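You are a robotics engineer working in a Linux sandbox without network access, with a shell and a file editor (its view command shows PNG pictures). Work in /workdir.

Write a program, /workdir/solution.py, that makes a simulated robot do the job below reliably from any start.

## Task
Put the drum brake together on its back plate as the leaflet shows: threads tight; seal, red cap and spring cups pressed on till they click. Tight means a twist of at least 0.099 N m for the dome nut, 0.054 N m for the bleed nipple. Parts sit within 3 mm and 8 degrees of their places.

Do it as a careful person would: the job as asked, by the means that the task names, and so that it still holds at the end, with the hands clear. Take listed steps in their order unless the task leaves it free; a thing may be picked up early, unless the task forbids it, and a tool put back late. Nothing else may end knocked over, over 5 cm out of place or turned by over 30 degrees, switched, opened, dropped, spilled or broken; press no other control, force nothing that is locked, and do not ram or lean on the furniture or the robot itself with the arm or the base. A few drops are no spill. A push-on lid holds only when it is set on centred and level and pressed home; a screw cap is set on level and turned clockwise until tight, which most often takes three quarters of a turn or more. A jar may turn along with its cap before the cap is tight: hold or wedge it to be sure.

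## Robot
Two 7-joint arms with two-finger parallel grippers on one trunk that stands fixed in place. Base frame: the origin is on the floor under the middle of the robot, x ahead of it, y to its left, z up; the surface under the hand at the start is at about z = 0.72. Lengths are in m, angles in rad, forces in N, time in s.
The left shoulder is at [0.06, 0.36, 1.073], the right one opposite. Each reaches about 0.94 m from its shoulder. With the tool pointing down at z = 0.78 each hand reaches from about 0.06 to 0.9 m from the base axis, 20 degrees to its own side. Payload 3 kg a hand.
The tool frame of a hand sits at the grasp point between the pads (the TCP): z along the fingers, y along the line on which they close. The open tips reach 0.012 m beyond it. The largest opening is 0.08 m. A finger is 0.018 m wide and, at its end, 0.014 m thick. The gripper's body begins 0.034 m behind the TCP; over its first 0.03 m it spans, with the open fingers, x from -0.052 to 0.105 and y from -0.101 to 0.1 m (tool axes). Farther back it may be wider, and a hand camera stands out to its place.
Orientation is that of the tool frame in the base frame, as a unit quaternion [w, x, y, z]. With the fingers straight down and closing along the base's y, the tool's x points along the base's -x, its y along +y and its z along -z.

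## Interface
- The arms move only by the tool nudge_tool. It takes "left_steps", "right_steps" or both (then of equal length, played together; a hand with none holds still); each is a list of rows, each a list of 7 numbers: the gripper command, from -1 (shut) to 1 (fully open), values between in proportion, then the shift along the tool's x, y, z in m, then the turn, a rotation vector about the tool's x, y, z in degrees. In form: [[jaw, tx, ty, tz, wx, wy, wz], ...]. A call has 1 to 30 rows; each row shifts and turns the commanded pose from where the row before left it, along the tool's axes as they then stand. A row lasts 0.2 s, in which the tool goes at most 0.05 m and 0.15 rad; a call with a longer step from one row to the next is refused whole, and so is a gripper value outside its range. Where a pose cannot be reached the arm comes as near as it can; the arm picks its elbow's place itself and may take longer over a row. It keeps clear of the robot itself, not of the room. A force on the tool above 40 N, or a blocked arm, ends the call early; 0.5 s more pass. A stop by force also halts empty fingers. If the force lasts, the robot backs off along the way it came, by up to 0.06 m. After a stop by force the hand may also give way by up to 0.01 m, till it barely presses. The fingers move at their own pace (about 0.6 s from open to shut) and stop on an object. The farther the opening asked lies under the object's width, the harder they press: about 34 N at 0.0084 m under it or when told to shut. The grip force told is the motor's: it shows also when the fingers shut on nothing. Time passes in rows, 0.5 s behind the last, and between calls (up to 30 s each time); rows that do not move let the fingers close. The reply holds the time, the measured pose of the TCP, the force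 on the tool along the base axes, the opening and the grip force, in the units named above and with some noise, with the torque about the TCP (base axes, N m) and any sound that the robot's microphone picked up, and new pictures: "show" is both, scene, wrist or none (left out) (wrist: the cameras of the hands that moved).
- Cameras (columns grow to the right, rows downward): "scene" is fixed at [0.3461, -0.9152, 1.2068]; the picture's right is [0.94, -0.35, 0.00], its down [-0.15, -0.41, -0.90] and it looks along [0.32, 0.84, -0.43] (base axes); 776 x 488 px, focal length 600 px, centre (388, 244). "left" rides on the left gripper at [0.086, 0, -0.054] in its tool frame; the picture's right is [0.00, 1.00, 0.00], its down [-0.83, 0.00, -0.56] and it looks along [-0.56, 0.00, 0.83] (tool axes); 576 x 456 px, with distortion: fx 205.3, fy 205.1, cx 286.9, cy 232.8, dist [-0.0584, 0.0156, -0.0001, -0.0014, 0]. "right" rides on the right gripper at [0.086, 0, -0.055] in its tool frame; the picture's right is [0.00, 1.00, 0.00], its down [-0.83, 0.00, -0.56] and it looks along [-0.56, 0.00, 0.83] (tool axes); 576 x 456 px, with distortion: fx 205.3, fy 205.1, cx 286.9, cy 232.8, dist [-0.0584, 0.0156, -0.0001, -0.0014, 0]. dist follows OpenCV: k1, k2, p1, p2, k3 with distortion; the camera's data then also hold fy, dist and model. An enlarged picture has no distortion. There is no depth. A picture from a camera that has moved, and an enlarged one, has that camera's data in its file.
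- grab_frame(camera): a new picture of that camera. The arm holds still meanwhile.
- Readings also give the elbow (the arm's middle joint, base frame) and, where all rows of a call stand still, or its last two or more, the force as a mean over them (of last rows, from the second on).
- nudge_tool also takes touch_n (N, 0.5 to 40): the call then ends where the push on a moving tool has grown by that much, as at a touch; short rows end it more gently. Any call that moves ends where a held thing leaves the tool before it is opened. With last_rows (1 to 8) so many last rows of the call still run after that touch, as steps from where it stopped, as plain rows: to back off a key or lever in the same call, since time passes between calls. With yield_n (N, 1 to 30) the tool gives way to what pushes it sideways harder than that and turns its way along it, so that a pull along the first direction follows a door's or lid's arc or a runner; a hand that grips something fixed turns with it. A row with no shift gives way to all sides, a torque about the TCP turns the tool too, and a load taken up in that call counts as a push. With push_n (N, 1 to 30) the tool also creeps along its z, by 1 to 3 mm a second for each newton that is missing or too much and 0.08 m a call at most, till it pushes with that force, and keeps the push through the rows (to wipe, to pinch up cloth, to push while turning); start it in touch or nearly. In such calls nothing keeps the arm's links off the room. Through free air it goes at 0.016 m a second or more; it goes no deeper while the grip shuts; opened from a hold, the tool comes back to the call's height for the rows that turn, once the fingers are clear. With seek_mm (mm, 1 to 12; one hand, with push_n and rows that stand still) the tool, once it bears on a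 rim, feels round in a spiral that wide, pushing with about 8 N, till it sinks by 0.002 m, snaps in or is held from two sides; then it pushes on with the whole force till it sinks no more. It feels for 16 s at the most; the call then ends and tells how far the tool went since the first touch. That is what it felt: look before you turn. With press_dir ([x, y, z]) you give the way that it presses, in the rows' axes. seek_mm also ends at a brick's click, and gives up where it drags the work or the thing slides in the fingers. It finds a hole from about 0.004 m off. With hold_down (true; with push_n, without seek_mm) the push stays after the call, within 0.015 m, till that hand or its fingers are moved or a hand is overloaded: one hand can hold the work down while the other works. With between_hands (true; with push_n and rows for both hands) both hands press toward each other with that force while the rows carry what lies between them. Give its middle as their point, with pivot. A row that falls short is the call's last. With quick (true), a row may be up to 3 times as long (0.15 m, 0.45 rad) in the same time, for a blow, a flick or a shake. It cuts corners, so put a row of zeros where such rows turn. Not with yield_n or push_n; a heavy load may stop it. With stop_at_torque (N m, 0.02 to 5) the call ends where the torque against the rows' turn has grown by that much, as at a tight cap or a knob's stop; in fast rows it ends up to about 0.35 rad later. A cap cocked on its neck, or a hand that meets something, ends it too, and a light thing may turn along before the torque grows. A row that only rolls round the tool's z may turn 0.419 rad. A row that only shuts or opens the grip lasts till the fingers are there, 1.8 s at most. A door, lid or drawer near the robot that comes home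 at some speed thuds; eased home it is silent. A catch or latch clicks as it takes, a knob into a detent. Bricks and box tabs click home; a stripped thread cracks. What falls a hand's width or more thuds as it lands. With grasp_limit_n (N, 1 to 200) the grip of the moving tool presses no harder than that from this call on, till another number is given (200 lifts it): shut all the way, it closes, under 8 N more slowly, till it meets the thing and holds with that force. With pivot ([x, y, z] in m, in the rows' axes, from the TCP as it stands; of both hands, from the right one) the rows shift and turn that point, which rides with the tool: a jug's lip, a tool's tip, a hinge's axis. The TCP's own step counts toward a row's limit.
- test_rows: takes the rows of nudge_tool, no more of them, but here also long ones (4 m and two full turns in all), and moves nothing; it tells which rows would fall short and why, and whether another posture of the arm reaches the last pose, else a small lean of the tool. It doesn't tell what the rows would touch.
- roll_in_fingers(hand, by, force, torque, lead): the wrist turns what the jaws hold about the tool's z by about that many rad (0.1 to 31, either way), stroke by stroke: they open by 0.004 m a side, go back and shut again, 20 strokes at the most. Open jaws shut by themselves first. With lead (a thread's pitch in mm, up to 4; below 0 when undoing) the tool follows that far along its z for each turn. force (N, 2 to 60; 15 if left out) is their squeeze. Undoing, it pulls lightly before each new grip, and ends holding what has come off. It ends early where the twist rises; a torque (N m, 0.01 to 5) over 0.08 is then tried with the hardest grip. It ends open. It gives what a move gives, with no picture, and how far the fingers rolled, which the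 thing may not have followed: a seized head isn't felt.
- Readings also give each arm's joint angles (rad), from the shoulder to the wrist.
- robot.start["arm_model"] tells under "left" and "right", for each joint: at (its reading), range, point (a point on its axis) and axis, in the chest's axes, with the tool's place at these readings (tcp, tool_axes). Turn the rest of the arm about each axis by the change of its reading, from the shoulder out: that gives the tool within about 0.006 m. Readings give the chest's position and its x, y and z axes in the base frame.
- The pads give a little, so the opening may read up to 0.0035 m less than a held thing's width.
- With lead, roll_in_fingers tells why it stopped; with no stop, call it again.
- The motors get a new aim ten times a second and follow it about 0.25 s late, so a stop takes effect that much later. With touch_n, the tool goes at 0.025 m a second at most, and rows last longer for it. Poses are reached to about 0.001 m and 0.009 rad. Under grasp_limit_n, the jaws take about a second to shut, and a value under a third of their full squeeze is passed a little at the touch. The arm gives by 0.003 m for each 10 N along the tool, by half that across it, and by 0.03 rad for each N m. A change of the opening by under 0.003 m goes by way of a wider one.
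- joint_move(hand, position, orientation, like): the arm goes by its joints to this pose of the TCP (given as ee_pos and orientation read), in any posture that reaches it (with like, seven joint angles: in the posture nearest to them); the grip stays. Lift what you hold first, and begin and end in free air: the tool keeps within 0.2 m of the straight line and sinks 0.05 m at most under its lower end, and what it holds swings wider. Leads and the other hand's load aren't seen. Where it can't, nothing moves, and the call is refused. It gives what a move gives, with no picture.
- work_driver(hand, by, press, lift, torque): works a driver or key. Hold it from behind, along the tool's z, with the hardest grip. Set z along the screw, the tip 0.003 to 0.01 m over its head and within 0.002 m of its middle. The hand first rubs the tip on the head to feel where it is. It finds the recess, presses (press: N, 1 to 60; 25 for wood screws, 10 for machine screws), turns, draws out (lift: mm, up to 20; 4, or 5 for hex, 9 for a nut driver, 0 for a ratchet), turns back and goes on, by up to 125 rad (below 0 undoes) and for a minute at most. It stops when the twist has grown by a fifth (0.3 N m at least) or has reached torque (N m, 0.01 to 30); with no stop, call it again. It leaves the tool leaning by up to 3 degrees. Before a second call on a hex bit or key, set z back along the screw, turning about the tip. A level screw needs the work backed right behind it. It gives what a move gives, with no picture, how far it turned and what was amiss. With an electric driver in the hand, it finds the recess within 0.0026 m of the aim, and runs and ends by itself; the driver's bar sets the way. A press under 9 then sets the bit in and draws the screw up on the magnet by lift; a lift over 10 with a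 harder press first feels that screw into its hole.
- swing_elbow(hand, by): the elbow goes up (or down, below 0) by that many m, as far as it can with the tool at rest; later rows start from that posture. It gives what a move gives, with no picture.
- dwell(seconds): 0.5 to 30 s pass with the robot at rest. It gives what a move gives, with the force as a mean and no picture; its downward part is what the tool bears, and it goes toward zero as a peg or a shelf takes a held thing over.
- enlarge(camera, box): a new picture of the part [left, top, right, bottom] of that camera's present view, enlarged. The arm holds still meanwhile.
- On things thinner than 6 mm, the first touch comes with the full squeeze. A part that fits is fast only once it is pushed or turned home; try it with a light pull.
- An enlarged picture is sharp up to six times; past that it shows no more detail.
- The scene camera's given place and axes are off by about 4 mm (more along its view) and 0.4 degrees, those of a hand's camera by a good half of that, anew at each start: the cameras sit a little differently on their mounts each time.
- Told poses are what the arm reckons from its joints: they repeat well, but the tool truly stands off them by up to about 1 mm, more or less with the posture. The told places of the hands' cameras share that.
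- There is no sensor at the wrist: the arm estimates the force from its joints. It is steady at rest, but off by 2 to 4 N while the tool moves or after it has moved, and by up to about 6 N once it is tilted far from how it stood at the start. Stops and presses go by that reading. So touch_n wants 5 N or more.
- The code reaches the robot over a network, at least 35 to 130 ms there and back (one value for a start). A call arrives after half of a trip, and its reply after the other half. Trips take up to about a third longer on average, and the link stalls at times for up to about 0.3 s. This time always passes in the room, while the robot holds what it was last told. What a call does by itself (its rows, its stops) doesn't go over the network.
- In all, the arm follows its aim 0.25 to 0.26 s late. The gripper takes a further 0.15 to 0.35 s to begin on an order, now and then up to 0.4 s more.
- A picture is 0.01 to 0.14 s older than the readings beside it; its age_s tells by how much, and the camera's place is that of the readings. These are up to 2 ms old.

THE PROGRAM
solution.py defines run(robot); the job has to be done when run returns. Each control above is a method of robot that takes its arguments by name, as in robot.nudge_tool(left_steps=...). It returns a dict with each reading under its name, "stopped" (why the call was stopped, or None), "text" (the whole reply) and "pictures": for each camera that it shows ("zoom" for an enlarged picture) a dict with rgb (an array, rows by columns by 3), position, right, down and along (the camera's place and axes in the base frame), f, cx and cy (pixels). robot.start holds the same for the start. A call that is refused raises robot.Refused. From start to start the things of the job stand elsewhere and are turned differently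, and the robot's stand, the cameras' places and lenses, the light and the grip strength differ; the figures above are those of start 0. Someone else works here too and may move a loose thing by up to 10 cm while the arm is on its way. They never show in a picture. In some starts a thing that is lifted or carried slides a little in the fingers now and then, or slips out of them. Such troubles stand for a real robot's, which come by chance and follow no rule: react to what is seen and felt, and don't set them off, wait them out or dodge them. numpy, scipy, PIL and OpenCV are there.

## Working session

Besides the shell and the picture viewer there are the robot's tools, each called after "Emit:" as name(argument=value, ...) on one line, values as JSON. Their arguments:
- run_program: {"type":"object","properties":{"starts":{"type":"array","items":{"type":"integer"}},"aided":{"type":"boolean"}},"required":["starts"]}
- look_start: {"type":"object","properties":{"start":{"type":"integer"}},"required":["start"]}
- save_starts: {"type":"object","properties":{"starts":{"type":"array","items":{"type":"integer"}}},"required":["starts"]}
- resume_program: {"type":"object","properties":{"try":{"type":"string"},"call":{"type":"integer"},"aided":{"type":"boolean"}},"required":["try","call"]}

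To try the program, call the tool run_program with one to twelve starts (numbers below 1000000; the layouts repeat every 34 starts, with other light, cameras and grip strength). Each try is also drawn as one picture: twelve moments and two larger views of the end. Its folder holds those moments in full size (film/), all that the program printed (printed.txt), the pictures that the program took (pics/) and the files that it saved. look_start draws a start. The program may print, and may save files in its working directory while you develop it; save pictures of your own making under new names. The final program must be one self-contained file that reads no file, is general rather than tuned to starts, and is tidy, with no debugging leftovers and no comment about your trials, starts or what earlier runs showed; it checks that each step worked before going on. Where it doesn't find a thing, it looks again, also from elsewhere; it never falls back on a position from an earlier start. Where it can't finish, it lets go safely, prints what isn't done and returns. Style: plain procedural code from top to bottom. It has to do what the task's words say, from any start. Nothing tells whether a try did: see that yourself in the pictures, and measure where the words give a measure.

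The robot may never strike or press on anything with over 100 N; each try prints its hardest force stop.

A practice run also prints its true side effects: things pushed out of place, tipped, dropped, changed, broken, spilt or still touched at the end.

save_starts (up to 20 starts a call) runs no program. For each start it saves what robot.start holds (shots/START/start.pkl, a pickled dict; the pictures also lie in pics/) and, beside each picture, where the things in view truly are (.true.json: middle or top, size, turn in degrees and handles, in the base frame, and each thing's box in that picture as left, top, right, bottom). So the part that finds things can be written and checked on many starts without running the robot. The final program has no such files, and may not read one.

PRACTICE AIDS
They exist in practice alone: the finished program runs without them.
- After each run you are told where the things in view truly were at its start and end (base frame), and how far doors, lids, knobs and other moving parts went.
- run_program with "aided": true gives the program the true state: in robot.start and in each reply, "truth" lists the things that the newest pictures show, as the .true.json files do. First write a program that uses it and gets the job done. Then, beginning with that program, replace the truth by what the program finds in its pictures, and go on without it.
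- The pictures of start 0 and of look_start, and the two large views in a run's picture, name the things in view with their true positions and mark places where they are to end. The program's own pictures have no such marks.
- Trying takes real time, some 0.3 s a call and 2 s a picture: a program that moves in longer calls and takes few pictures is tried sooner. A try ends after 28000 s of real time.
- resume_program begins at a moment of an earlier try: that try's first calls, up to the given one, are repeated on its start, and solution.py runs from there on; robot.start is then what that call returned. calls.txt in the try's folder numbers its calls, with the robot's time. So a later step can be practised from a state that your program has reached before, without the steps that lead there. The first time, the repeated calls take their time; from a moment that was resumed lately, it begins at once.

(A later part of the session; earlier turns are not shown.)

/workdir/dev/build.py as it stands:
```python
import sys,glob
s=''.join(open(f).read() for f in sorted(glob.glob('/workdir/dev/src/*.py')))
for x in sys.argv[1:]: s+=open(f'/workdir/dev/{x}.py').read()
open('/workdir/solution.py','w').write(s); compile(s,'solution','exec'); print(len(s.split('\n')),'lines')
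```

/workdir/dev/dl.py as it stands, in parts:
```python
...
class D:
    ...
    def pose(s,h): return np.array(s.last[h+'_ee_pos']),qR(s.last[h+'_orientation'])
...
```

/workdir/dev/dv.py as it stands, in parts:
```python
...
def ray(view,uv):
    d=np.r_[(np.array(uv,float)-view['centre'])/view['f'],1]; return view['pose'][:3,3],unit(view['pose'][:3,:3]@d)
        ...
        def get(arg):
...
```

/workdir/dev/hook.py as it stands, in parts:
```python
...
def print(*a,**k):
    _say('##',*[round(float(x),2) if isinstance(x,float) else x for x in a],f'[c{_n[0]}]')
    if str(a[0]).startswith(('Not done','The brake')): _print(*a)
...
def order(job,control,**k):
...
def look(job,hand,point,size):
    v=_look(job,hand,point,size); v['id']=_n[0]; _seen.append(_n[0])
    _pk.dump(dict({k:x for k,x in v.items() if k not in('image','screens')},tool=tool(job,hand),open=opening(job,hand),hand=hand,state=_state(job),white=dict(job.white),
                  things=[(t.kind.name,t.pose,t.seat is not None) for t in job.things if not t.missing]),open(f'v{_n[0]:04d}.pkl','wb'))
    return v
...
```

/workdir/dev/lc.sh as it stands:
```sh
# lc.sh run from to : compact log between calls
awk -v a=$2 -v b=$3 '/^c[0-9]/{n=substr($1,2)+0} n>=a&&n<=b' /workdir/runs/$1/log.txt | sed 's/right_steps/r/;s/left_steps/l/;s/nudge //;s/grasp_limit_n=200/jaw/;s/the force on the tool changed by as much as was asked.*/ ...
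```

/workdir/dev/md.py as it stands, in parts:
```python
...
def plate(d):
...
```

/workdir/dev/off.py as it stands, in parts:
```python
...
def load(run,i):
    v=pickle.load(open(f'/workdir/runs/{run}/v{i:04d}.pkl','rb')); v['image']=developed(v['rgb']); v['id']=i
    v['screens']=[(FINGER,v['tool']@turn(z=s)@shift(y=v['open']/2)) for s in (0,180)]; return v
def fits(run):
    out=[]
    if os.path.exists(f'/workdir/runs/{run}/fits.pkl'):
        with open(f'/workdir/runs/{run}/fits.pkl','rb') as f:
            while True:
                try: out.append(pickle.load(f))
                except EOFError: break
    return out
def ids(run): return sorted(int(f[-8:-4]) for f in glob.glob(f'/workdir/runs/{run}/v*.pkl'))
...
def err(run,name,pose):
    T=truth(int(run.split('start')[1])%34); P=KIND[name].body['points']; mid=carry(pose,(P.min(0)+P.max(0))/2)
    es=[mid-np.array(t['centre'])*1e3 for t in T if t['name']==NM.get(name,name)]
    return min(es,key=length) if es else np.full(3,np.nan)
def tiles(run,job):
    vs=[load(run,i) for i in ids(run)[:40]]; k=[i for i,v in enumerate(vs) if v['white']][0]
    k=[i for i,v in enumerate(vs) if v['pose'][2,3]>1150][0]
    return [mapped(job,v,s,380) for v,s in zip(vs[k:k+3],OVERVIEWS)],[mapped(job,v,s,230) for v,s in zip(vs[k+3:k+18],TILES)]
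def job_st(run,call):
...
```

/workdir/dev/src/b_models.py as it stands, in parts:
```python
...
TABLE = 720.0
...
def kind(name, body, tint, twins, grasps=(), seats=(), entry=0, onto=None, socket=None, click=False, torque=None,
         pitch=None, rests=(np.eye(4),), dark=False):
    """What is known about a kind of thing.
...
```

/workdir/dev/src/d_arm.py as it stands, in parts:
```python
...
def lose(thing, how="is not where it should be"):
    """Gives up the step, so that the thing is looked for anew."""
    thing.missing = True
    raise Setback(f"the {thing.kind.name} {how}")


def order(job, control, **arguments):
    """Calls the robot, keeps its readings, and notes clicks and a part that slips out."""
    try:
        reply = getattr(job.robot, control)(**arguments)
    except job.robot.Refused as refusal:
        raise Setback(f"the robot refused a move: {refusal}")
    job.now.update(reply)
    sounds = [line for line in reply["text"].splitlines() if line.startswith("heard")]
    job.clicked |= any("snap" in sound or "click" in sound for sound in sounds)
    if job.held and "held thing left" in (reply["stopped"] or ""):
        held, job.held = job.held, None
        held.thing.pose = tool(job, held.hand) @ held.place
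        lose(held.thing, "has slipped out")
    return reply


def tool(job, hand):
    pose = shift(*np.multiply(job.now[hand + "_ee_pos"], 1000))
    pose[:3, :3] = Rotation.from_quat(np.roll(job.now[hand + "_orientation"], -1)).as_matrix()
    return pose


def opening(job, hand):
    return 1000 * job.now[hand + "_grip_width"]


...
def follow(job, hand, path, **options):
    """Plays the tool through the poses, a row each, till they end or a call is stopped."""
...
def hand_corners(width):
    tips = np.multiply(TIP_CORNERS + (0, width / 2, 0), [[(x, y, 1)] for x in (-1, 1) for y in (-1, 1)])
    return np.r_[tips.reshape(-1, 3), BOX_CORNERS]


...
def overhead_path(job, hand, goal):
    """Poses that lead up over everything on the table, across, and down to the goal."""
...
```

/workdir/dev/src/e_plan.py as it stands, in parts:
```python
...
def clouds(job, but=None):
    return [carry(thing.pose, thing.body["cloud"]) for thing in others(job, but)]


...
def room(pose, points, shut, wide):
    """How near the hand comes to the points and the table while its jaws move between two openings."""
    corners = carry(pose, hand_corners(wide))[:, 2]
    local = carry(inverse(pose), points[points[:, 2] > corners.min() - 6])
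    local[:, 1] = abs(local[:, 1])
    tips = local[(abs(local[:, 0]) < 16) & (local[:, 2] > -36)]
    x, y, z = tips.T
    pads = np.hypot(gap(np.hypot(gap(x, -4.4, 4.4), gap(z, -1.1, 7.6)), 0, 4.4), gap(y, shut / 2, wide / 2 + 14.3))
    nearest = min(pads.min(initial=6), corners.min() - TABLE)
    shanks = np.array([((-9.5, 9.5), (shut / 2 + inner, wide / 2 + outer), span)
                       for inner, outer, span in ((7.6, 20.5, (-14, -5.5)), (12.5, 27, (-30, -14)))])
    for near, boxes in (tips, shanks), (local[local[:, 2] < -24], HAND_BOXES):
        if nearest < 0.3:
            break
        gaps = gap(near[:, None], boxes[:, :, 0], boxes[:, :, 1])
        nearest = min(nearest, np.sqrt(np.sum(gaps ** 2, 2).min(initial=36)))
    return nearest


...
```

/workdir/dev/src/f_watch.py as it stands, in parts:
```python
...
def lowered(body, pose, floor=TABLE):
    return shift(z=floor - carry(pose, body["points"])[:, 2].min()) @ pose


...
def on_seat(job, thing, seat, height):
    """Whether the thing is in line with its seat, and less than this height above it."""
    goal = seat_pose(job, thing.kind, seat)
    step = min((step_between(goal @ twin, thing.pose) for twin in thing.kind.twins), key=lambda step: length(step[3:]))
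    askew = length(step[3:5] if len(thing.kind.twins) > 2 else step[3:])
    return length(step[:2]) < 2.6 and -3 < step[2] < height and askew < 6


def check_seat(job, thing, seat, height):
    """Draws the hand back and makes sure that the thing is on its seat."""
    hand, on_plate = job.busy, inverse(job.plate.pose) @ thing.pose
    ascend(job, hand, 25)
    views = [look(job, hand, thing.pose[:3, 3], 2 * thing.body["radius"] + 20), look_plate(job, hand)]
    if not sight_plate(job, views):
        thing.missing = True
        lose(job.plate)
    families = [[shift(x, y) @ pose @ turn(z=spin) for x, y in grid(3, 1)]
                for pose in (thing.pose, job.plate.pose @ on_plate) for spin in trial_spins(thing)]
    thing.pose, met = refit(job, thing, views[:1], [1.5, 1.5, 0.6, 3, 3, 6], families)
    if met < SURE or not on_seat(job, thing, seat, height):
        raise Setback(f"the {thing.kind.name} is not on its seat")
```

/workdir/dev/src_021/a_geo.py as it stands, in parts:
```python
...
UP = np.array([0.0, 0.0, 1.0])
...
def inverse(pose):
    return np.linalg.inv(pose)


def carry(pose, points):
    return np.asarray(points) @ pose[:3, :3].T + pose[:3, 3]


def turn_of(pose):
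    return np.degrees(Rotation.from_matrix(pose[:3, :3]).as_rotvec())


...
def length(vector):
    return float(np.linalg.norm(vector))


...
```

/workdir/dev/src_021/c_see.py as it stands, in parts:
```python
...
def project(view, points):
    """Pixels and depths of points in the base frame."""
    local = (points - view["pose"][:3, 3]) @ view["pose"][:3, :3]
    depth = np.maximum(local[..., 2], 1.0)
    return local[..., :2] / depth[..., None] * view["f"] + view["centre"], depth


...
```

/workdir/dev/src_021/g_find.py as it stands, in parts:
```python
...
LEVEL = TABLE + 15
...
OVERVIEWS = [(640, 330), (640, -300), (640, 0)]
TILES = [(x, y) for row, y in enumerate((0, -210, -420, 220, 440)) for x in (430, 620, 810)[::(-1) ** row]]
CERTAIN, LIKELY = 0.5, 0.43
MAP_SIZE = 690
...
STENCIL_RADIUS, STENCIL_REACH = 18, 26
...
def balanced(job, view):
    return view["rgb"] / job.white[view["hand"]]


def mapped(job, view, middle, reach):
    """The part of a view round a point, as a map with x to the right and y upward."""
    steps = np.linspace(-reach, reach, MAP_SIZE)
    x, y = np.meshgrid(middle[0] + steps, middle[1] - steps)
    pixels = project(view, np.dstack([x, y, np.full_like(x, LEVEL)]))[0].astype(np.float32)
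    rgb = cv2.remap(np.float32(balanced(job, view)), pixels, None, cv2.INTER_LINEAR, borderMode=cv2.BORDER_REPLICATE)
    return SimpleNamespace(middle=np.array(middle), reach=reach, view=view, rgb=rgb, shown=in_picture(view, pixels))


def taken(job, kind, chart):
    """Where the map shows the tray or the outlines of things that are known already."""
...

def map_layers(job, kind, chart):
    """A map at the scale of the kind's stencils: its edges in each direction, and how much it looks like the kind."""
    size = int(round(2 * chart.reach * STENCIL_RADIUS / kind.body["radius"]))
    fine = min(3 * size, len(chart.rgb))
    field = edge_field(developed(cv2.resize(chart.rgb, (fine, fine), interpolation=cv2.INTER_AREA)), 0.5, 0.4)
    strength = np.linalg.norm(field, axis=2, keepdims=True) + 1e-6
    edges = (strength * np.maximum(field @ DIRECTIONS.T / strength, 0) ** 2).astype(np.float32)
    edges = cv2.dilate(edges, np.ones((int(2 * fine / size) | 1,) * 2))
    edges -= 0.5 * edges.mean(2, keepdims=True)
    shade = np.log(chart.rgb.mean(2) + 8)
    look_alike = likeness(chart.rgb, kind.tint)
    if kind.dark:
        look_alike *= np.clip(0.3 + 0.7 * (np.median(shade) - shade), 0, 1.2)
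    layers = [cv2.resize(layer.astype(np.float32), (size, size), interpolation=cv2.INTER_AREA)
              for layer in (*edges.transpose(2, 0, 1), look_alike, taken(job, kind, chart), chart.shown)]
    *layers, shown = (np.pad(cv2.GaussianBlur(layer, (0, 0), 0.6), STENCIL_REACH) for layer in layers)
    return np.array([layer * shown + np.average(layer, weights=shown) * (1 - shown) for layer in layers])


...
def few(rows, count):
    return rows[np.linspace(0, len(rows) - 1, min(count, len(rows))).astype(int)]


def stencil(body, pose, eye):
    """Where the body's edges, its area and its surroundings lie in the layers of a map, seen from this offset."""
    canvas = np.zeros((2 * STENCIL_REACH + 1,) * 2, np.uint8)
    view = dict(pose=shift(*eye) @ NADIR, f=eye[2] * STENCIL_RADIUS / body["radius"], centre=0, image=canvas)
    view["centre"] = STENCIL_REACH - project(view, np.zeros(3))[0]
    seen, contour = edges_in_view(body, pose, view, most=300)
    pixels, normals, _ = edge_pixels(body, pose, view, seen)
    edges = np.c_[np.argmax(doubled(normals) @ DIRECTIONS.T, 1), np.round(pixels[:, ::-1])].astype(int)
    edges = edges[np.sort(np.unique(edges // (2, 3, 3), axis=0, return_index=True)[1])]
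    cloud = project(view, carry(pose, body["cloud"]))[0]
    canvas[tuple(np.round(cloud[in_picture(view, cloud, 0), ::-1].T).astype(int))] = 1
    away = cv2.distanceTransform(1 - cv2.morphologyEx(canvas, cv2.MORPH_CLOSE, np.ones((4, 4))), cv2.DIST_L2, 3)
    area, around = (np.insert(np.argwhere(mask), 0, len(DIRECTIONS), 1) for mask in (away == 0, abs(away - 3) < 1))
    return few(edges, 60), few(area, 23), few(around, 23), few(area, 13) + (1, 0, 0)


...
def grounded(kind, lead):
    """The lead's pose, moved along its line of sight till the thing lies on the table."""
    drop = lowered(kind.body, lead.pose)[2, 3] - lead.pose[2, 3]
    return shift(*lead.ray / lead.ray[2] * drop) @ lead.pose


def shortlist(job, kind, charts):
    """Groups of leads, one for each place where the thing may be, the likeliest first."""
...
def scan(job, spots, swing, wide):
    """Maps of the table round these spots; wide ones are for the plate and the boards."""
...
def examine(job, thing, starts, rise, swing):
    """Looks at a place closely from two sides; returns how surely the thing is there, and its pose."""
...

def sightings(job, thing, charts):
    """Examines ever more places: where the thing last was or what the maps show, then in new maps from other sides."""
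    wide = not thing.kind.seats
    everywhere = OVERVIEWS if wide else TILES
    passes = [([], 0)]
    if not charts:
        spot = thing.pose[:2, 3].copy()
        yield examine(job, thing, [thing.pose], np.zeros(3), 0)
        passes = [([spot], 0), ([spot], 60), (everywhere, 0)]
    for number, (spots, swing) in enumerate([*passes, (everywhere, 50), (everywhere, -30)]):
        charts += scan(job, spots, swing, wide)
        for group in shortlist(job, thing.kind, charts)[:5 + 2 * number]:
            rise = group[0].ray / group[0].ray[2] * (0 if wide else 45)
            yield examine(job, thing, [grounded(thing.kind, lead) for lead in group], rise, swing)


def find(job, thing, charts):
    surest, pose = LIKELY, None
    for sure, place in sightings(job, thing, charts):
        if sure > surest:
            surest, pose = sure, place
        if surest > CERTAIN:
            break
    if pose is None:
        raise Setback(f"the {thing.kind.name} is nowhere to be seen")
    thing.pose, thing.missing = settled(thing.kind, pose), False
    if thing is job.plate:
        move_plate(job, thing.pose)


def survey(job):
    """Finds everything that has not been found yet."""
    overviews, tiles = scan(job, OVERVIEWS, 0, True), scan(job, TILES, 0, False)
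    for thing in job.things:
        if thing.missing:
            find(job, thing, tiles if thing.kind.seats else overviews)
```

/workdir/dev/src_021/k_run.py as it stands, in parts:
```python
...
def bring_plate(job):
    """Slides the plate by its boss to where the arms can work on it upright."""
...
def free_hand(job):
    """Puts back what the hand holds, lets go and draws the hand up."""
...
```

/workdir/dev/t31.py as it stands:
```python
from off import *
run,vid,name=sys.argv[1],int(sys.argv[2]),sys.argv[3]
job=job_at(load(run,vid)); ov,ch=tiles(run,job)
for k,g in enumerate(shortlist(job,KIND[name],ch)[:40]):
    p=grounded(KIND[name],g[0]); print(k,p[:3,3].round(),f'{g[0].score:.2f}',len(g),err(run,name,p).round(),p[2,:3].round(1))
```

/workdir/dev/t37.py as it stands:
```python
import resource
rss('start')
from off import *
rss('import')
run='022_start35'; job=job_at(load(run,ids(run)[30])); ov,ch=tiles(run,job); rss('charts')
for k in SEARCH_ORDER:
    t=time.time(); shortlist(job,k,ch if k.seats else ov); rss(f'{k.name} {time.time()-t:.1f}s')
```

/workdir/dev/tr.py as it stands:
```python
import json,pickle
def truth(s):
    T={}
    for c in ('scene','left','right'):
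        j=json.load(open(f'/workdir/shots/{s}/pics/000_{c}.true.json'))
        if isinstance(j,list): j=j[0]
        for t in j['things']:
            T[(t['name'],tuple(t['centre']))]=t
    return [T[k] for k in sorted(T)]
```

```bash
cd /workdir/dev; sh lc.sh 022_start43 150 440 150 | grep -v "^c[0-9]* t[0-9]* [lr]=[0-9]* \[" | grep -v "jaw" | head -90
```

```text
 fit hub seal v[154] sight met 0.72 step [0.17 0.45 -0.21 -0.13 -0.1 -0.27] at [438.29 38.7 725.79]
c157 t576 r=4 touch_n=8 [419.4 36.7 740.] F [0.1 1. 2.6] w17.3 
 gripped hub seal right width 4.8 att 98.0 [-0. 0. 0.] 5.0 place [0.36 -19.2 14.26]
 fit hub seal v[160] sight_held met 0.63 step [-0.79 0.17 0.51 -0.54 -0.09 0.91] at [437.57 38.68 748.53]
 fit hub seal v[160] sight_held met 0.69 step [-0.7 0.65 0.15 -0.2 -0.15 0.44] at [437.66 39.16 748.16]
## Setback: the hub seal has slipped out. [c161]
 exam hub seal v[166, 168] sure -0.35 at [512.1 50. 810.8] up [-0.02 -0.17 0.98]
 exam hub seal v[174, 176] sure 0.80 at [405.4 28. 725.7] up [-0. -0. 1.]
#> found hub seal [405.4 28. 726.] up [0. 0. 1.] [c176]
## == hub seal [405. 28. 726.] [c176]
 fit hub seal v[180] sight met 0.74 step [-0.35 -0.6 -0.27 -0.12 0.02 -0.7] at [405.01 27.38 725.73]
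c183 t641 r=5 touch_n=8 [385.6 25.3 739.2] F [0.4 -1.1 4.] w16.8 
 gripped hub seal right width 4.8 att 96.0 [-0. 0. 0.] 1.0 place [-0.1 -19.2 13.77]
 fit hub seal v[186] sight_held met 0.68 step [-0.68 -0.01 0. -0.36 -0.13 0.44] at [404.52 27.44 748.13]
 fit hub seal v[186] sight_held met 0.69 step [-0.65 0.11 -0.09 -0.28 -0.14 0.33] at [404.55 27.56 748.04]
## Setback: the hub seal has slipped out. [c189]
 exam hub seal v[194, 196] sure -0.38 at [401.8 13. 748.3] up [0.28 0.1 0.96]
 exam hub seal v[202, 204] sure -0.27 at [537.9 96.6 739.5] up [-0.34 0.85 0.39]
 exam hub seal v[207, 209] sure -0.07 at [532.5 -67.6 739.5] up [0.39 0.91 0.1]
 exam hub seal v[212, 214] sure -0.22 at [393.5 -98.4 738.1] up [0.06 0.99 0.11]
 exam hub seal v[217, 219] sure -0.21 at [374.3 4.5 736.2] up [-0.16 0.99 -0.02]
 exam hub seal v[222, 224] sure -0.26 at [358.1 27.6 745.2] up [0.32 0.95 -0.04]
 exam hub seal v[229, 231] sure -0.24 at [362.1 54.1 741.4] up [0.11 0.99 0.13]
 exam hub seal v[234, 236] sure -0.18 at [387.9 -80.6 737.8] up [-0.18 0.98 -0.04]
 exam hub seal v[239, 241] sure -0.24 at [395.6 -112. 739.7] up [0.2 0.98 0.08]
 exam hub seal v[244, 246] sure -0.25 at [357.1 95.7 737.9] up [-0.09 0.96 -0.25]
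 exam hub seal v[249, 251] sure -0.24 at [355.5 107.1 736.5] up [-0.18 0.95 -0.24]
 exam hub seal v[254, 256] sure -0.24 at [364.8 40.6 744.3] up [0.15 0.98 0.13]
 exam hub seal v[259, 261] sure -0.25 at [372.6 2.4 754.5] up [-0.08 1. -0.04]
c291 t870 swing by=0.3 [546.4 439.4 965.] F [0.3 -0.7 0.1] w80.0 M-0.020 left hand out of reach, approached as far as the arm can: row 1
 exam hub seal v[297, 299] sure -0.22 at [766.7 559.3 758.4] up [0.07 1. -0.02]
 exam hub seal v[303, 305] sure -0.22 at [364.5 60.9 741.] up [-0.19 0.98 -0.07]
 exam hub seal v[308, 310] sure 0.70 at [618.8 38.2 754.] up [0. 0. 1.]
#> found hub seal [618.8 38.2 754.] up [-0. -0. 1.] [c310]
## == hub seal [619. 38. 754.] [c310]
c316 t931 l=9 touch_n=5 [619.1 38.4 771.3] F [-0.3 0.3 1.] w29.4 heard: snap | stopped in row 8 (left hand): touch
 fit back plate v[318, 319] sight_plate met 0.68 step [0.12 0.38 0.16 0.2 -0.02 0.09] at [619. 38.21 720.63]
 fit hub seal v[318] check_seat met 0.71 step [0.11 0.34 0.1 -0.12 -0.15 1.29] at [619.01 38.05 752.87]
## == wheel cylinder [663. -354. 742.] [c319]
 fit wheel cylinder v[323] sight met 0.68 step [-0.27 0.2 -0.44 -0.35 0.03 0.02] at [662.4 -353.51 741.56]
c326 t950 r=7 touch_n=8 [662.3 -353.6 749.8] F [1.1 0.3 1.7] w37.7 
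 gripped wheel cylinder right width 26 att 84.0 [0. 0. -0.] 39.0 place [-0.14 0. 7.94]
 fit wheel cylinder v[329] sight_held met 0.65 step [0.01 0.09 0.3 -0.17 0.08 -0.09] at [662.34 -353.19 764.36]
 fit wheel cylinder v[329] sight_held met 0.66 step [0.02 0.27 0.21 -0.03 0.06 -0.09] at [662.36 -353.01 764.28]
## Setback: the wheel cylinder has slipped out. [c330]
 exam wheel cylinder v[335, 337] sure -0.31 at [636.6 -248.8 822.8] up [0.04 -0.2 0.98]
 exam wheel cylinder v[342, 344] sure 0.14 at [643.3 -328.2 761.1] up [0.25 -0.13 0.96]
 exam wheel cylinder v[347, 349] sure 0.18 at [608. -351.9 743.3] up [-0.09 -0.04 1.]
 exam wheel cylinder v[352, 354] sure 0.18 at [631.9 -351.9 734.8] up [0.35 -0.92 0.18]
 exam wheel cylinder v[357, 359] sure 0.17 at [713.6 -248.8 739.1] up [-0.29 0.87 0.39]
 exam wheel cylinder v[362, 364] sure 0.17 at [704.2 -276.5 787.4] up [0.13 0.08 0.99]
 exam wheel cylinder v[369, 371] sure 0.05 at [622.5 -324.1 784.6] up [-0.26 0.11 0.96]
 exam wheel cylinder v[374, 376] sure -0.00 at [546.6 -204.5 732.1] up [-0.01 -0.26 0.97]
 exam wheel cylinder v[379, 381] sure 0.21 at [601.2 -357.7 766.5] up [-0.44 -0.54 -0.72]
 exam wheel cylinder v[384, 386] sure 0.12 at [656. -337.3 749.4] up [-0.16 0.28 0.95]
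 exam wheel cylinder v[389, 391] sure 0.18 at [635.6 -350.5 730.8] up [0.1 -0.96 -0.26]
 exam wheel cylinder v[394, 396] sure 0.19 at [718.1 -248.8 737.1] up [-0.17 0.98 0.11]
 exam wheel cylinder v[399, 401] sure 0.15 at [759. -290.1 740.2] up [-0.34 -0.37 0.87]
c431 t1184 swing by=0.3 [546.1 440.6 965.3] F [0. 0.6 0.5] w29.4 M0.040 left hand out of reach, approached as far as the arm can: row 1
 exam wheel cylinder v[438, 440] sure 0.67 at [761. -471.5 734.] up [-0.11 0.99 0.11]
#> found wheel cylinder [761. -471.5 734.8] up [-0.11 0.99 0.11] [c440]
## == wheel cylinder [761. -472. 735.] [c440]
## restand? wheel cylinder [c440]
```

```bash
cd /workdir/dev; python3 t37.py; python3 - <<'E'
from off import *
v=load('022_start35',ids('022_start35')[10]); print(v['rgb'].shape,v['rgb'].dtype)
E
sh lc.sh 022_start36 139 147 200; sh lc.sh 022_start36 452 470 200;  sh lc.sh 022_start43 158 162 200; sh lc.sh 022_start43 184 190 200; sh lc.sh 022_start43 327 331 200
```

```text
start 10 10
import 146 146
charts 443 412
back plate 2.0s 443 414
spring board 2.1s 443 414
shoe board 1.5s 443 414
brake shoe 4.0s 443 417
anchor link 4.0s 443 428
adjuster strut 7.5s 443 431
wheel cylinder 5.2s 443 431
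hub seal 6.0s 443 431
steady spring 8.6s 490 416
dust cap 12.8s 490 416
spring cup 11.5s 490 471
dome nut 9.5s 490 472
bleed nipple 9.4s 490 472
(454, 576, 3) uint8
c139 t540 l=2 [592.6 -84.3 755.3] F [1.9 -0.7 2.3] w26.0 M0.180 
c140 t541 l=2 [593. -84.5 752.9] F [2.4 0.5 1.2] w26.0 M0.240 
c141 t543 l=7 touch_n=8 [592.7 -84.6 736.2] F [1.7 -0.3 0.3] w26.0 
c142 t544 l=1 jaw [592.6 -84.7 736.2] F [1.3 -0.3 -0.1] w13.0 M0.240 
 gripped dome nut left width 14 att -88.0 [0. 0. -0.] -3.0 place [-0.03 0. 7.47]
c143 t546 l=6 [592.4 -85.5 758.4] F [1.4 1. -1.8] w13.0 
 fit dome nut v[144] sight_held met 0.62 step [0.02 -0.05 -0.41 0.3 0.13 -0.11] at [592.39 -85.55 750.51]
 fit dome nut v[144] sight_held met 0.63 step [0.02 -0.38 -0.64 0.1 0.12 -0.16] at [592.39 -85.88 750.28]
c145 t550 l=14 [434.4 -104.7 815.8] F [2. -0.8 -1.] w0.0 stopped in row 12 (left hand): the held thing left the tool; the commanded pose is now the measured one
## Setback: the dome nut has slipped out. [c145]
c146 t552 l=1 jaw [434.3 -104.4 816.4] F [1.8 -1.1 -0.4] w6.0 M0.210 
c147 t554 l=7 [434.6 -103.6 857.1] F [2.4 -0.8 -1.7] w6.0 
c452 t1133 r=5 touch_n=8 [655.1 -383.3 749.5] F [0.3 1.4 0.5] w33.8 
c453 t1135 r=1 jaw [655.1 -383.3 749.6] F [0.4 1.1 0.1] w20.8 M0.030 
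 gripped anchor link right width 22 att -90.0 [-0. 0. 0.] -133.0 place [-0.43 0. 8.39]
c454 t1137 r=6 [655. -383.3 771.4] F [-0.4 0.1 0.] w20.8 
 fit anchor link v[455] sight_held met 0.69 step [-0.09 -0.08 0.51 0.13 -0.05 -0.14] at [654.94 -383.76 763.52]
 fit anchor link v[455] sight_held met 0.69 step [-0.08 -0.35 0.3 -0.02 -0.1 -0.14] at [654.95 -384.03 763.31]
c456 t1144 r=30 [677.7 -206.1 839.4] F [-0.6 2. -0.1] w0.0 heard: thud | stopped in row 29 (right hand): the held thing left the tool; the commanded pose is now the measured one
## Setback: the anchor link has slipped out. [c456]
c457 t1146 r=1 jaw [677.7 -206.5 839.3] F [-0.4 1.5 -0.2] w6.0 M0.090 
c458 t1148 r=7 [677.3 -205.7 879.4] F [-0.4 1.2 0.6] w6.0 
c459 t1149 r=1 jaw [677.3 -205.6 879.3] F [-0.4 1.1 0.4] w80.1 M0.060 
c460 t1152 r=7 [679.2 -206.9 929.4] F [-0.4 1.3 0.1] w80.1 
c462 t1156 r=16 [678.2 -206.6 928.6] F [-0.7 0.4 0.3] w80.1 
 exam anchor link v[461, 463] sure 0.17 at [690.5 -204.3 828.4] up [0.24 0.39 0.89]
c464 t1160 r=12 [603.9 -205.3 965.3] F [0.4 1.3 1.] w80.1 
c466 t1162 r=1 jaw [604. -205.4 965.3] F [0.5 0.9 1.8] w80.1 M-0.030 
c467 t1165 r=8 [671.9 -238.1 838.5] F [-0.9 0.8 0.2] w80.1 
c469 t1169 r=16 [671.6 -237.1 839.] F [-0.5 0.5 1.7] w80.1 
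 exam anchor link v[468, 470] sure 0.77 at [674.3 -238.1 731.2] up [0. -0.02 1.]
#> found anchor link [674.3 -238.1 730.9] up [-0. 0. 1.] [c470]
## == anchor link [674. -238. 731.] [c470]
c158 t578 r=1 jaw [419.4 36.6 740.1] F [0.4 1.1 2.6] w4.6 M0.120 
 gripped hub seal right width 4.8 att 98.0 [-0. 0. 0.] 5.0 place [0.36 -19.2 14.26]
c159 t580 r=6 [419.3 36.4 762.3] F [2.3 0.7 -0.7] w4.6 
 fit hub seal v[160] sight_held met 0.63 step [-0.79 0.17 0.51 -0.54 -0.09 0.91] at [437.57 38.68 748.53]
 fit hub seal v[160] sight_held met 0.69 step [-0.7 0.65 0.15 -0.2 -0.15 0.44] at [437.66 39.16 748.16]
c161 t583 r=14 [497.4 38.7 824.4] F [2.1 2.1 1.4] w0.0 stopped in row 9 (right hand): the held thing left the tool; the commanded pose is now the measured one
## Setback: the hub seal has slipped out. [c161]
c162 t584 r=1 jaw [495.7 38.6 824.7] F [1.5 -0.3 2.4] w6.0 M0.150 
c184 t642 r=1 jaw [385.7 25.4 739.5] F [0. -1. 3.5] w4.6 M0.160 
 gripped hub seal right width 4.8 att 96.0 [-0. 0. 0.] 1.0 place [-0.1 -19.2 13.77]
c185 t644 r=6 [386.1 25.5 761.9] F [-0.1 -0.9 -1.] w4.4 
 fit hub seal v[186] sight_held met 0.68 step [-0.68 -0.01 0. -0.36 -0.13 0.44] at [404.52 27.44 748.13]
 fit hub seal v[186] sight_held met 0.69 step [-0.65 0.11 -0.09 -0.28 -0.14 0.33] at [404.55 27.56 748.04]
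c187 t648 r=15 [600.2 40.4 781.8] F [0.4 0. 0.5] w0.0 
## Setback: the hub seal has slipped out. [c189]
c190 t650 r=1 jaw [600.1 40.4 781.8] F [0.3 -0.2 0.2] w6.0 M0.000 
c327 t951 r=1 jaw [662.1 -353.6 749.5] F [1.2 0.3 1.5] w25.3 M0.190 
 gripped wheel cylinder right width 26 att 84.0 [0. 0. -0.] 39.0 place [-0.14 0. 7.94]
c328 t953 r=6 [662.3 -353.4 772.] F [0.9 0.5 -3.4] w25.3 
 fit wheel cylinder v[329] sight_held met 0.65 step [0.01 0.09 0.3 -0.17 0.08 -0.09] at [662.34 -353.19 764.36]
 fit wheel cylinder v[329] sight_held met 0.66 step [0.02 0.27 0.21 -0.03 0.06 -0.09] at [662.36 -353.01 764.28]
c330 t956 r=23 [650.3 -248.9 834.8] F [0.6 1.3 1.6] w0.0 stopped in row 10 (right hand): the held thing left the tool; the commanded pose is now the measured one
## Setback: the wheel cylinder has slipped out. [c330]
c331 t958 r=1 jaw [650.2 -251.9 834.5] F [0.5 1.7 0.5] w6.0 M0.120 
```

```bash
cd /workdir/dev; cp -r src src_022; python3 - <<'E'
import re
def sub(f,a,b,n=1):
    p='/workdir/dev/src/'+f; s=open(p).read(); assert s.count(a)>=1,(f,a); assert n==0 or s.count(a)==n,(f,a,s.count(a)); open(p,'w').write(s.replace(a,b))
# memory
sub('g_find.py','''    steps = np.linspace(-reach, reach, MAP_SIZE)
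    x, y = np.meshgrid(middle[0] + steps, middle[1] - steps)
    pixels = project(view, np.dstack([x, y, np.full_like(x, LEVEL)]))[0].astype(np.float32)
    rgb = cv2.remap(np.float32(balanced(job, view)), pixels, None, cv2.INTER_LINEAR, borderMode=cv2.BORDER_REPLICATE)
''','''    steps = np.linspace(-reach, reach, MAP_SIZE)
    rows = [np.c_[middle[0] + steps, np.broadcast_to((y, LEVEL), (MAP_SIZE, 2))] for y in middle[1] - steps]
    pixels = np.array([project(view, row)[0] for row in rows], np.float32)
    rgb = cv2.remap(balanced(job, view), pixels, None, cv2.INTER_LINEAR, borderMode=cv2.BORDER_REPLICATE)
''')
sub('g_find.py','''    return view["rgb"] / job.white[view["hand"]]''','''    return cv2.convertScaleAbs(view["rgb"] / job.white[view["hand"]])''')
# sweep
sub('e_plan.py','''    """How near the hand comes to the points and the table while its jaws move between two openings."""
    corners = carry(pose, hand_corners(wide))[:, 2]
    local = carry(inverse(pose), points[points[:, 2] > corners.min() - 6])
''','''    """How near the hand comes to the points and the table, as it sinks to the pose and its jaws move there."""
    corners = carry(pose, hand_corners(wide))[:, 2]
    points = points[points[:, 2] > corners.min() - 6]
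    if pose[2, 2] > -0.995:
        passed = points[np.linalg.norm(points[:, :2] - pose[:2, 3], axis=1) < wide / 2 + 25]
        points = np.concatenate([points, *(passed - depth * UP for depth in range(5, 26, 5))])
    local = carry(inverse(pose), points)
''')
sub('h_handle.py','''    held = job.held
    if opening(job, held.hand) < held.width - 3:
        job.held = None
        lose(held.thing, "has slipped out")
    if not held.shut''','''    held = job.held
    if not held.shut''')
sub('d_arm.py','''    if job.held and "held thing left" in (reply["stopped"] or ""):
        held, job.held = job.held, None
        held.thing.pose = tool(job, held.hand) @ held.place
        lose(held.thing, "has slipped out")
''','''    held = job.held
    if held and ("held thing left" in (reply["stopped"] or "") or opening(job, held.hand) < held.width - 3):
        job.held, held.thing.pose = None, tool(job, held.hand) @ held.place
        lose(held.thing, "has slipped out")
''')
sub('f_watch.py','''    return length(step[:2]) < 2.6 and -3 < step[2] < height and askew < 6''','''    return length(step[:2]) < 2.6 and -3 < step[2] < height and askew < 7''')
sub('f_watch.py','''[1.5, 1.5, 0.6, 3, 3, 6], families)''','''[1.5, 1.5, 0.6, 2, 2, 6], families)''')
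E
grep -n "opening(job" src/*.py | head -30; python3 t37.py | tail -3
```

```text
src/d_arm.py:29:    if held and ("held thing left" in (reply["stopped"] or "") or opening(job, held.hand) < held.width - 3):
src/d_arm.py:41:def opening(job, hand):
src/d_arm.py:104:    points = hand_corners(opening(job, hand))
src/d_arm.py:211:    fingers = [(FINGER, here @ turn(z=side) @ shift(y=opening(job, hand) / 2)) for side in (0, 180)]
src/h_handle.py:32:    if not -3 < opening(job, hand) - hold.width < 2.5:
src/i_fit.py:76:    least, small_steps = opening(job, hand), 0
src/i_fit.py:86:        least = min(least, opening(job, hand))
src/i_fit.py:87:        if opening(job, hand) > least + 0.5:
src/i_fit.py:108:        if not -2 < opening(job, hand) - grasp.width < 3:
src/k_run.py:71:        set_jaws(job, job.busy, opening(job, job.busy) + 6)
spring cup 11.2s 408 398
dome nut 9.7s 408 398
bleed nipple 9.8s 408 399
```

View /workdir/start0/pics/000_scene.png

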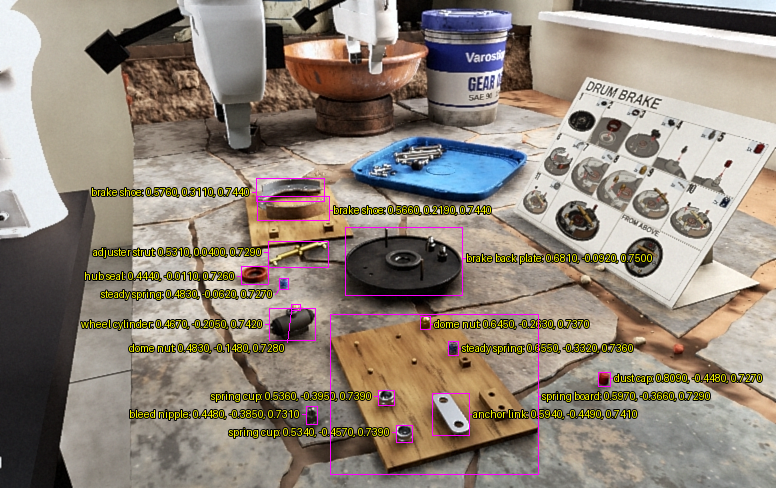

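```bash
cd /workdir/dev; python3 - <<'E'
def sub(f,a,b,n=1):
    p='/workdir/dev/src/'+f; s=open(p).read(); assert s.count(a)>=1,(f,a); assert n==0 or s.count(a)==n,(f,a,s.count(a)); open(p,'w').write(s.replace(a,b))
sub('d_arm.py','opening(job, held.hand) < held.width - 3)','opening(job, held.hand) < held.width - 3.5)')
s=open('/workdir/dev/src/g_find.py').read()
a=s.index('def sightings'); b=s.index('def find(')
s=s[:a]+'''def fallen(job, thing):
    """Poses straight under where the thing last was, from the highest thing that could stop its fall to the table."""
    lowest = carry(thing.pose, thing.body["points"])[:, 2].min()
    points = np.concatenate([np.empty((0, 3)), *clouds(job, thing)])
    under = (np.linalg.norm(points[:, :2] - thing.pose[:2, 3], axis=1) < thing.body["radius"]) & (points[:, 2] < lowest + 1)
    return [lowered(thing.body, thing.pose, floor) for floor in np.arange(points[under, 2].max(initial=TABLE), TABLE - 3, -6)]


def sightings(job, thing, charts):
    """Examines ever more places: where the thing last was or what the maps show, then in new maps from other sides."""
    wide, radius = not thing.kind.seats, thing.body["radius"]
    everywhere = OVERVIEWS if wide else TILES
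    passes, empty = [([], 0, 5), (everywhere, 50, 9), (everywhere, -30, 12)], []
    if not charts:
        spot = thing.pose[:2, 3].copy()
        yield examine(job, thing, fallen(job, thing), np.zeros(3), 0)
        passes[:1] = ([spot], 0, 3), ([spot], 60, 2), (everywhere, 0, 7)
    for spots, swing, count in passes:
        charts += scan(job, spots, swing, wide)
        for group in shortlist(job, thing.kind, charts):
            starts = [grounded(thing.kind, lead) for lead in group]
            if count and all(length(starts[0][:2, 3] - place) > 4 + 0.4 * radius for place in empty):
                sure, pose = examine(job, thing, starts, group[0].ray / group[0].ray[2] * (0 if wide else 45), swing)
                empty += [starts[0][:2, 3]] * (sure < HOPELESS)
                count -= 1
                yield sure, pose


'''+s[b:]
s=s.replace("CERTAIN, LIKELY = 0.5, 0.43","CERTAIN, LIKELY, HOPELESS = 0.5, 0.43, 0.25")
open('/workdir/dev/src/g_find.py','w').write(s)
sub('k_run.py','''    for thing in job.things:
        if thing.missing and thing.pose is not None:
            find(job, thing, [])
''','''    for thing in job.things:
        if thing.missing and thing.pose is not None:
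            find(job, thing, [])
            if thing is job.plate:
                bring_plate(job)
''')
E
python3 - <<'E'
import sys; sys.path.insert(0,'/workdir/dev')
from off import *
import glob
rows=[]
for d in sorted(glob.glob('/workdir/runs/02[012]_start*')):
    run=d.split('/')[-1]
    F=fits(run)
    for f in F:
        if f['by']=='examine' and f['ids'][0]<200 and f['sure']<0.5:
            e=err(run,f['name'],f['before'])
            if length(e[:2])<25: print(run,f['name'],f['ids'],round(f['sure'],2),e.round())
E
```

```text
020_start1 brake shoe [91, 93] 0.0 [ 2.  1. -9.]
020_start1 steady spring [176, 178] 0.0 [-3. -1. -9.]
020_start14 brake shoe [91, 93] 0.0 [-2. -2. -9.]
020_start14 steady spring [187, 190] 0.0 [ 4.  2. -9.]
020_start17 brake shoe [99, 102] 0.0 [ 5. -4. -9.]
020_start18 brake shoe [92, 94] 0.0 [ 3. -3. -9.]
020_start2 brake shoe [94, 96] 0.0 [ 5. -1. -9.]
020_start2 wheel cylinder [135, 138] 0.2 [-12.  -2. -10.]
020_start2 steady spring [195, 198] 0.48 [-1.  1. -0.]
020_start4 wheel cylinder [131, 134] 0.21 [-19.  -6.   0.]
020_start4 steady spring [175, 177] 0.48 [-0.  2. -0.]
020_start4 steady spring [180, 182] 0.0 [ 1. -1. -9.]
020_start5 brake shoe [92, 95] 0.0 [ 7. -2. -9.]
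020_start7 brake shoe [100, 103] 0.0 [ 4. -2. -9.]
020_start7 adjuster strut [123, 126] 0.4 [-1.  1. -8.]
022_start44 hub seal [177, 180] -0.36 [ 0. -0.  0.]
022_start51 spring cup [116, 118] 0.5 [  8.   2. -15.]
```

```bash
cd /workdir/dev; python3 - <<'E'
def sub(f,a,b,n=1):
    p='/workdir/dev/'+f; s=open(p).read(); assert s.count(a)>=1,(f,a); assert n==0 or s.count(a)==n,(f,a,s.count(a)); open(p,'w').write(s.replace(a,b))
sub('src/g_find.py','''                yield sure, pose

''','''                yield sure, pose
        if spots is everywhere:
            empty = []

''')
sub('src/g_find.py','''    return rows[np.linspace(0, len(rows) - 1, min(count, len(rows))).astype(int)]''','''    return np.int8(rows[np.linspace(0, len(rows) - 1, min(count, len(rows))).astype(int)])''')
sub('src/g_find.py','few(area, 13) + (1, 0, 0)','few(area + (1, 0, 0), 13)')
sub('off.py','''    vs=[load(run,i) for i in ids(run)[:40]]; k=[i for i,v in enumerate(vs) if v['white']][0]
    k=[i for i,v in enumerate(vs) if v['pose'][2,3]>1150][0]
''','''    I=ids(run); k=next(j for j,i in enumerate(I) if load(run,i)['pose'][2,3]>1150); vs=[load(run,i) for i in I[k:k+18]]; k=0
''')
sub('hook.py',"white=dict(job.white),\n","white=dict(job.white),truth=job.now.get('truth'),\n")
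open('/workdir/dev/hook.py','a').write('''
import os as _os
_S=int(_os.getcwd().split('start')[-1]) if 'start' in _os.getcwd() else 0
_CH=100<=_S<1000; _rng=np.random.default_rng(_S); _dropped=set()
_travel=travel
def travel(job,hand,goal):
    h=job.held
    if _CH and h and h.hand==hand and id(h.thing) not in _dropped and length((goal@h.place)[:2,3]-job.plate.pose[:2,3])<100:
        _dropped.add(id(h.thing))
        if _rng.random()<0.65:
            path=overhead_path(job,hand,goal)
            d=[length((p@h.place)[:2,3]-job.plate.pose[:2,3]) for p in path]; top=max(p[2,3] for p in path)
            ks=[k for k in range(len(path)) if d[k]<150 and length(path[k][:2,3]-goal[:2,3])>12] or [len(path)//2]
            k=int(_rng.choice(ks)); k0=max(k-4,0)
            if k0: follow(job,hand,path[:k0])
            part=path[k0:k+3]; steps=[inverse(a)@b for a,b in zip([tool(job,hand),*part],part)]
            wide=float(np.clip((h.width+7)/40-1,-1,1)); job.held=None
            rows=[[job.jaw[hand] if k0+i<k-1 else wide,*map(float,np.r_[s[:3,3]/1000,turn_of(s)])] for i,s in enumerate(steps)]
            job.jaw[hand]=wide
            order(job,'nudge_tool',**{hand+'_steps':rows}); h.thing.pose=tool(job,hand)@h.place
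            print('CHAOS drop',h.thing.kind.name,carry(inverse(job.plate.pose),h.thing.pose[:3,3]).round())
            lose(h.thing,'was dropped')
    return _travel(job,hand,goal)
if _CH:
    _sightings=sightings
    def sightings(job,thing,charts):
        for i,x in enumerate(_sightings(job,thing,charts)):
            yield x
            if i>=12: return
    _find2=find
    def find(job,thing,charts):
        try: _find2(job,thing,charts)
        except Setback:
            if not charts or _n[0]>200: job.things.remove(thing); job.gone=True
            raise
    _persist2=persist
    def persist(job,step,tries):
        if not isinstance(step,partial): return _persist2(job,step,tries)
        job.gone=False
        def guarded(job):
            if not job.gone: step(job)
        if not _persist2(job,guarded,5):
            print('GAVE UP',step.keywords['kind'].name)
            try: free_hand(job)
            except Setback: pass
            for t in list(job.things):
                if t.missing: job.things.remove(t)
        return True
''')
E
python3 t37.py | tail -12; python3 build.py hook; cat ../runs/022_start35/printed.txt | tail -3; ls ../runs/022_start35 | grep -v pkl
```

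```text
spring board 1.9s 280 251
shoe board 1.5s 280 251
brake shoe 4.0s 282 253
anchor link 3.9s 300 266
adjuster strut 6.9s 300 256
wheel cylinder 4.9s 300 268
hub seal 6.1s 303 256
steady spring 8.9s 401 260
dust cap 13.1s 401 260
spring cup 12.4s 401 256
dome nut 11.2s 401 257
bleed nipple 11.0s 401 257
1896 lines
The brake is put together.
calls.txt
film
film.png
log.txt
pics
printed.txt
solution.py
```

```bash
cd /workdir/dev; python3 - <<'E'
def sub(f,a,b,n=1):
    p='/workdir/dev/'+f; s=open(p).read(); assert s.count(a)>=1,(f,a); assert n==0 or s.count(a)==n,(f,a,s.count(a)); open(p,'w').write(s.replace(a,b))
sub('src/g_find.py','''    layers = [cv2.resize(layer.astype(np.float32), (size, size), interpolation=cv2.INTER_AREA)
              for layer in (*edges.transpose(2, 0, 1), look_alike, taken(job, kind, chart), chart.shown)]
    *layers, shown = (np.pad(cv2.GaussianBlur(layer, (0, 0), 0.6), STENCIL_REACH) for layer in layers)
    return np.array([layer * shown + np.average(layer, weights=shown) * (1 - shown) for layer in layers])
''','''    shown = padded(chart.shown, size)
    layers = (padded(layer, size) for layer in (*edges.transpose(2, 0, 1), look_alike, taken(job, kind, chart)))
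    return np.array([layer * shown + np.average(layer, weights=shown) * (1 - shown) for layer in layers])
''')
sub('src/g_find.py','''def map_layers(''','''def padded(layer, size):
    layer = cv2.resize(layer.astype(np.float32), (size, size), interpolation=cv2.INTER_AREA)
    return np.pad(cv2.GaussianBlur(layer, (0, 0), 0.6), STENCIL_REACH)


def map_layers(''')
E
python3 t37.py | tail -3; python3 t31.py 022_start35 $(python3 -c "
from off import *
print(ids('022_start35')[24])") "bleed nipple" | head -8; cat t36.py; python3 build.py hook
```

```text
spring cup 11.9s 372 256
dome nut 10.1s 372 257
bleed nipple 10.3s 372 257
0 [ 507. -116.  732.] 0.51 24 [-1. -0.  0.] [0. 0. 1.]
1 [704. -61. 732.] 0.46 17 [196.  55.   0.] [0. 0. 1.]
2 [ 502. -119.  732.] 0.44 24 [-6. -3.  0.] [0. 0. 1.]
3 [725. -63. 732.] 0.41 18 [217.  53.   0.] [0. 0. 1.]
4 [688. -62. 726.] 0.42 9 [180.  54.  -5.] [0. 1. 0.]
5 [677. -55. 732.] 0.43 10 [169.  61.   0.] [0. 0. 1.]
6 [955. 308. 726.] 0.42 8 [447. 424.  -5.] [0. 1. 0.]
7 [547. 382. 732.] 0.38 13 [ 39. 498.   0.] [0. 0. 1.]
from off import *
for run,call in ('021_start14',241),:
  job=job_st(run,call); th=loose(job,KIND['bleed nipple'])[0]; kind=th.kind
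  goals=seat_goals(job,kind,kind.seats[0])
  t=time.time(); c,h=best_hold(job,th,th.pose,goals); print('direct',c,h and attitude(h.hand,h.pose),time.time()-t)
  spots=free_spots(job,th,np.empty((0,2))); print(spots)
  for spot in spots[:1]:
    t=time.time(); places=ways_to_leave(kind,spot,1,False); c,h=best_hold(job,th,th.pose,places); print('move lying',c,h and (attitude(h.hand,h.pose),h.width,h.wide),time.time()-t)
    t=time.time(); print([round(float(best_hold(job,th,s,goals)[0]),1) for s in standings(kind,spot,kind.rests[1])],time.time()-t)
1900 lines
```

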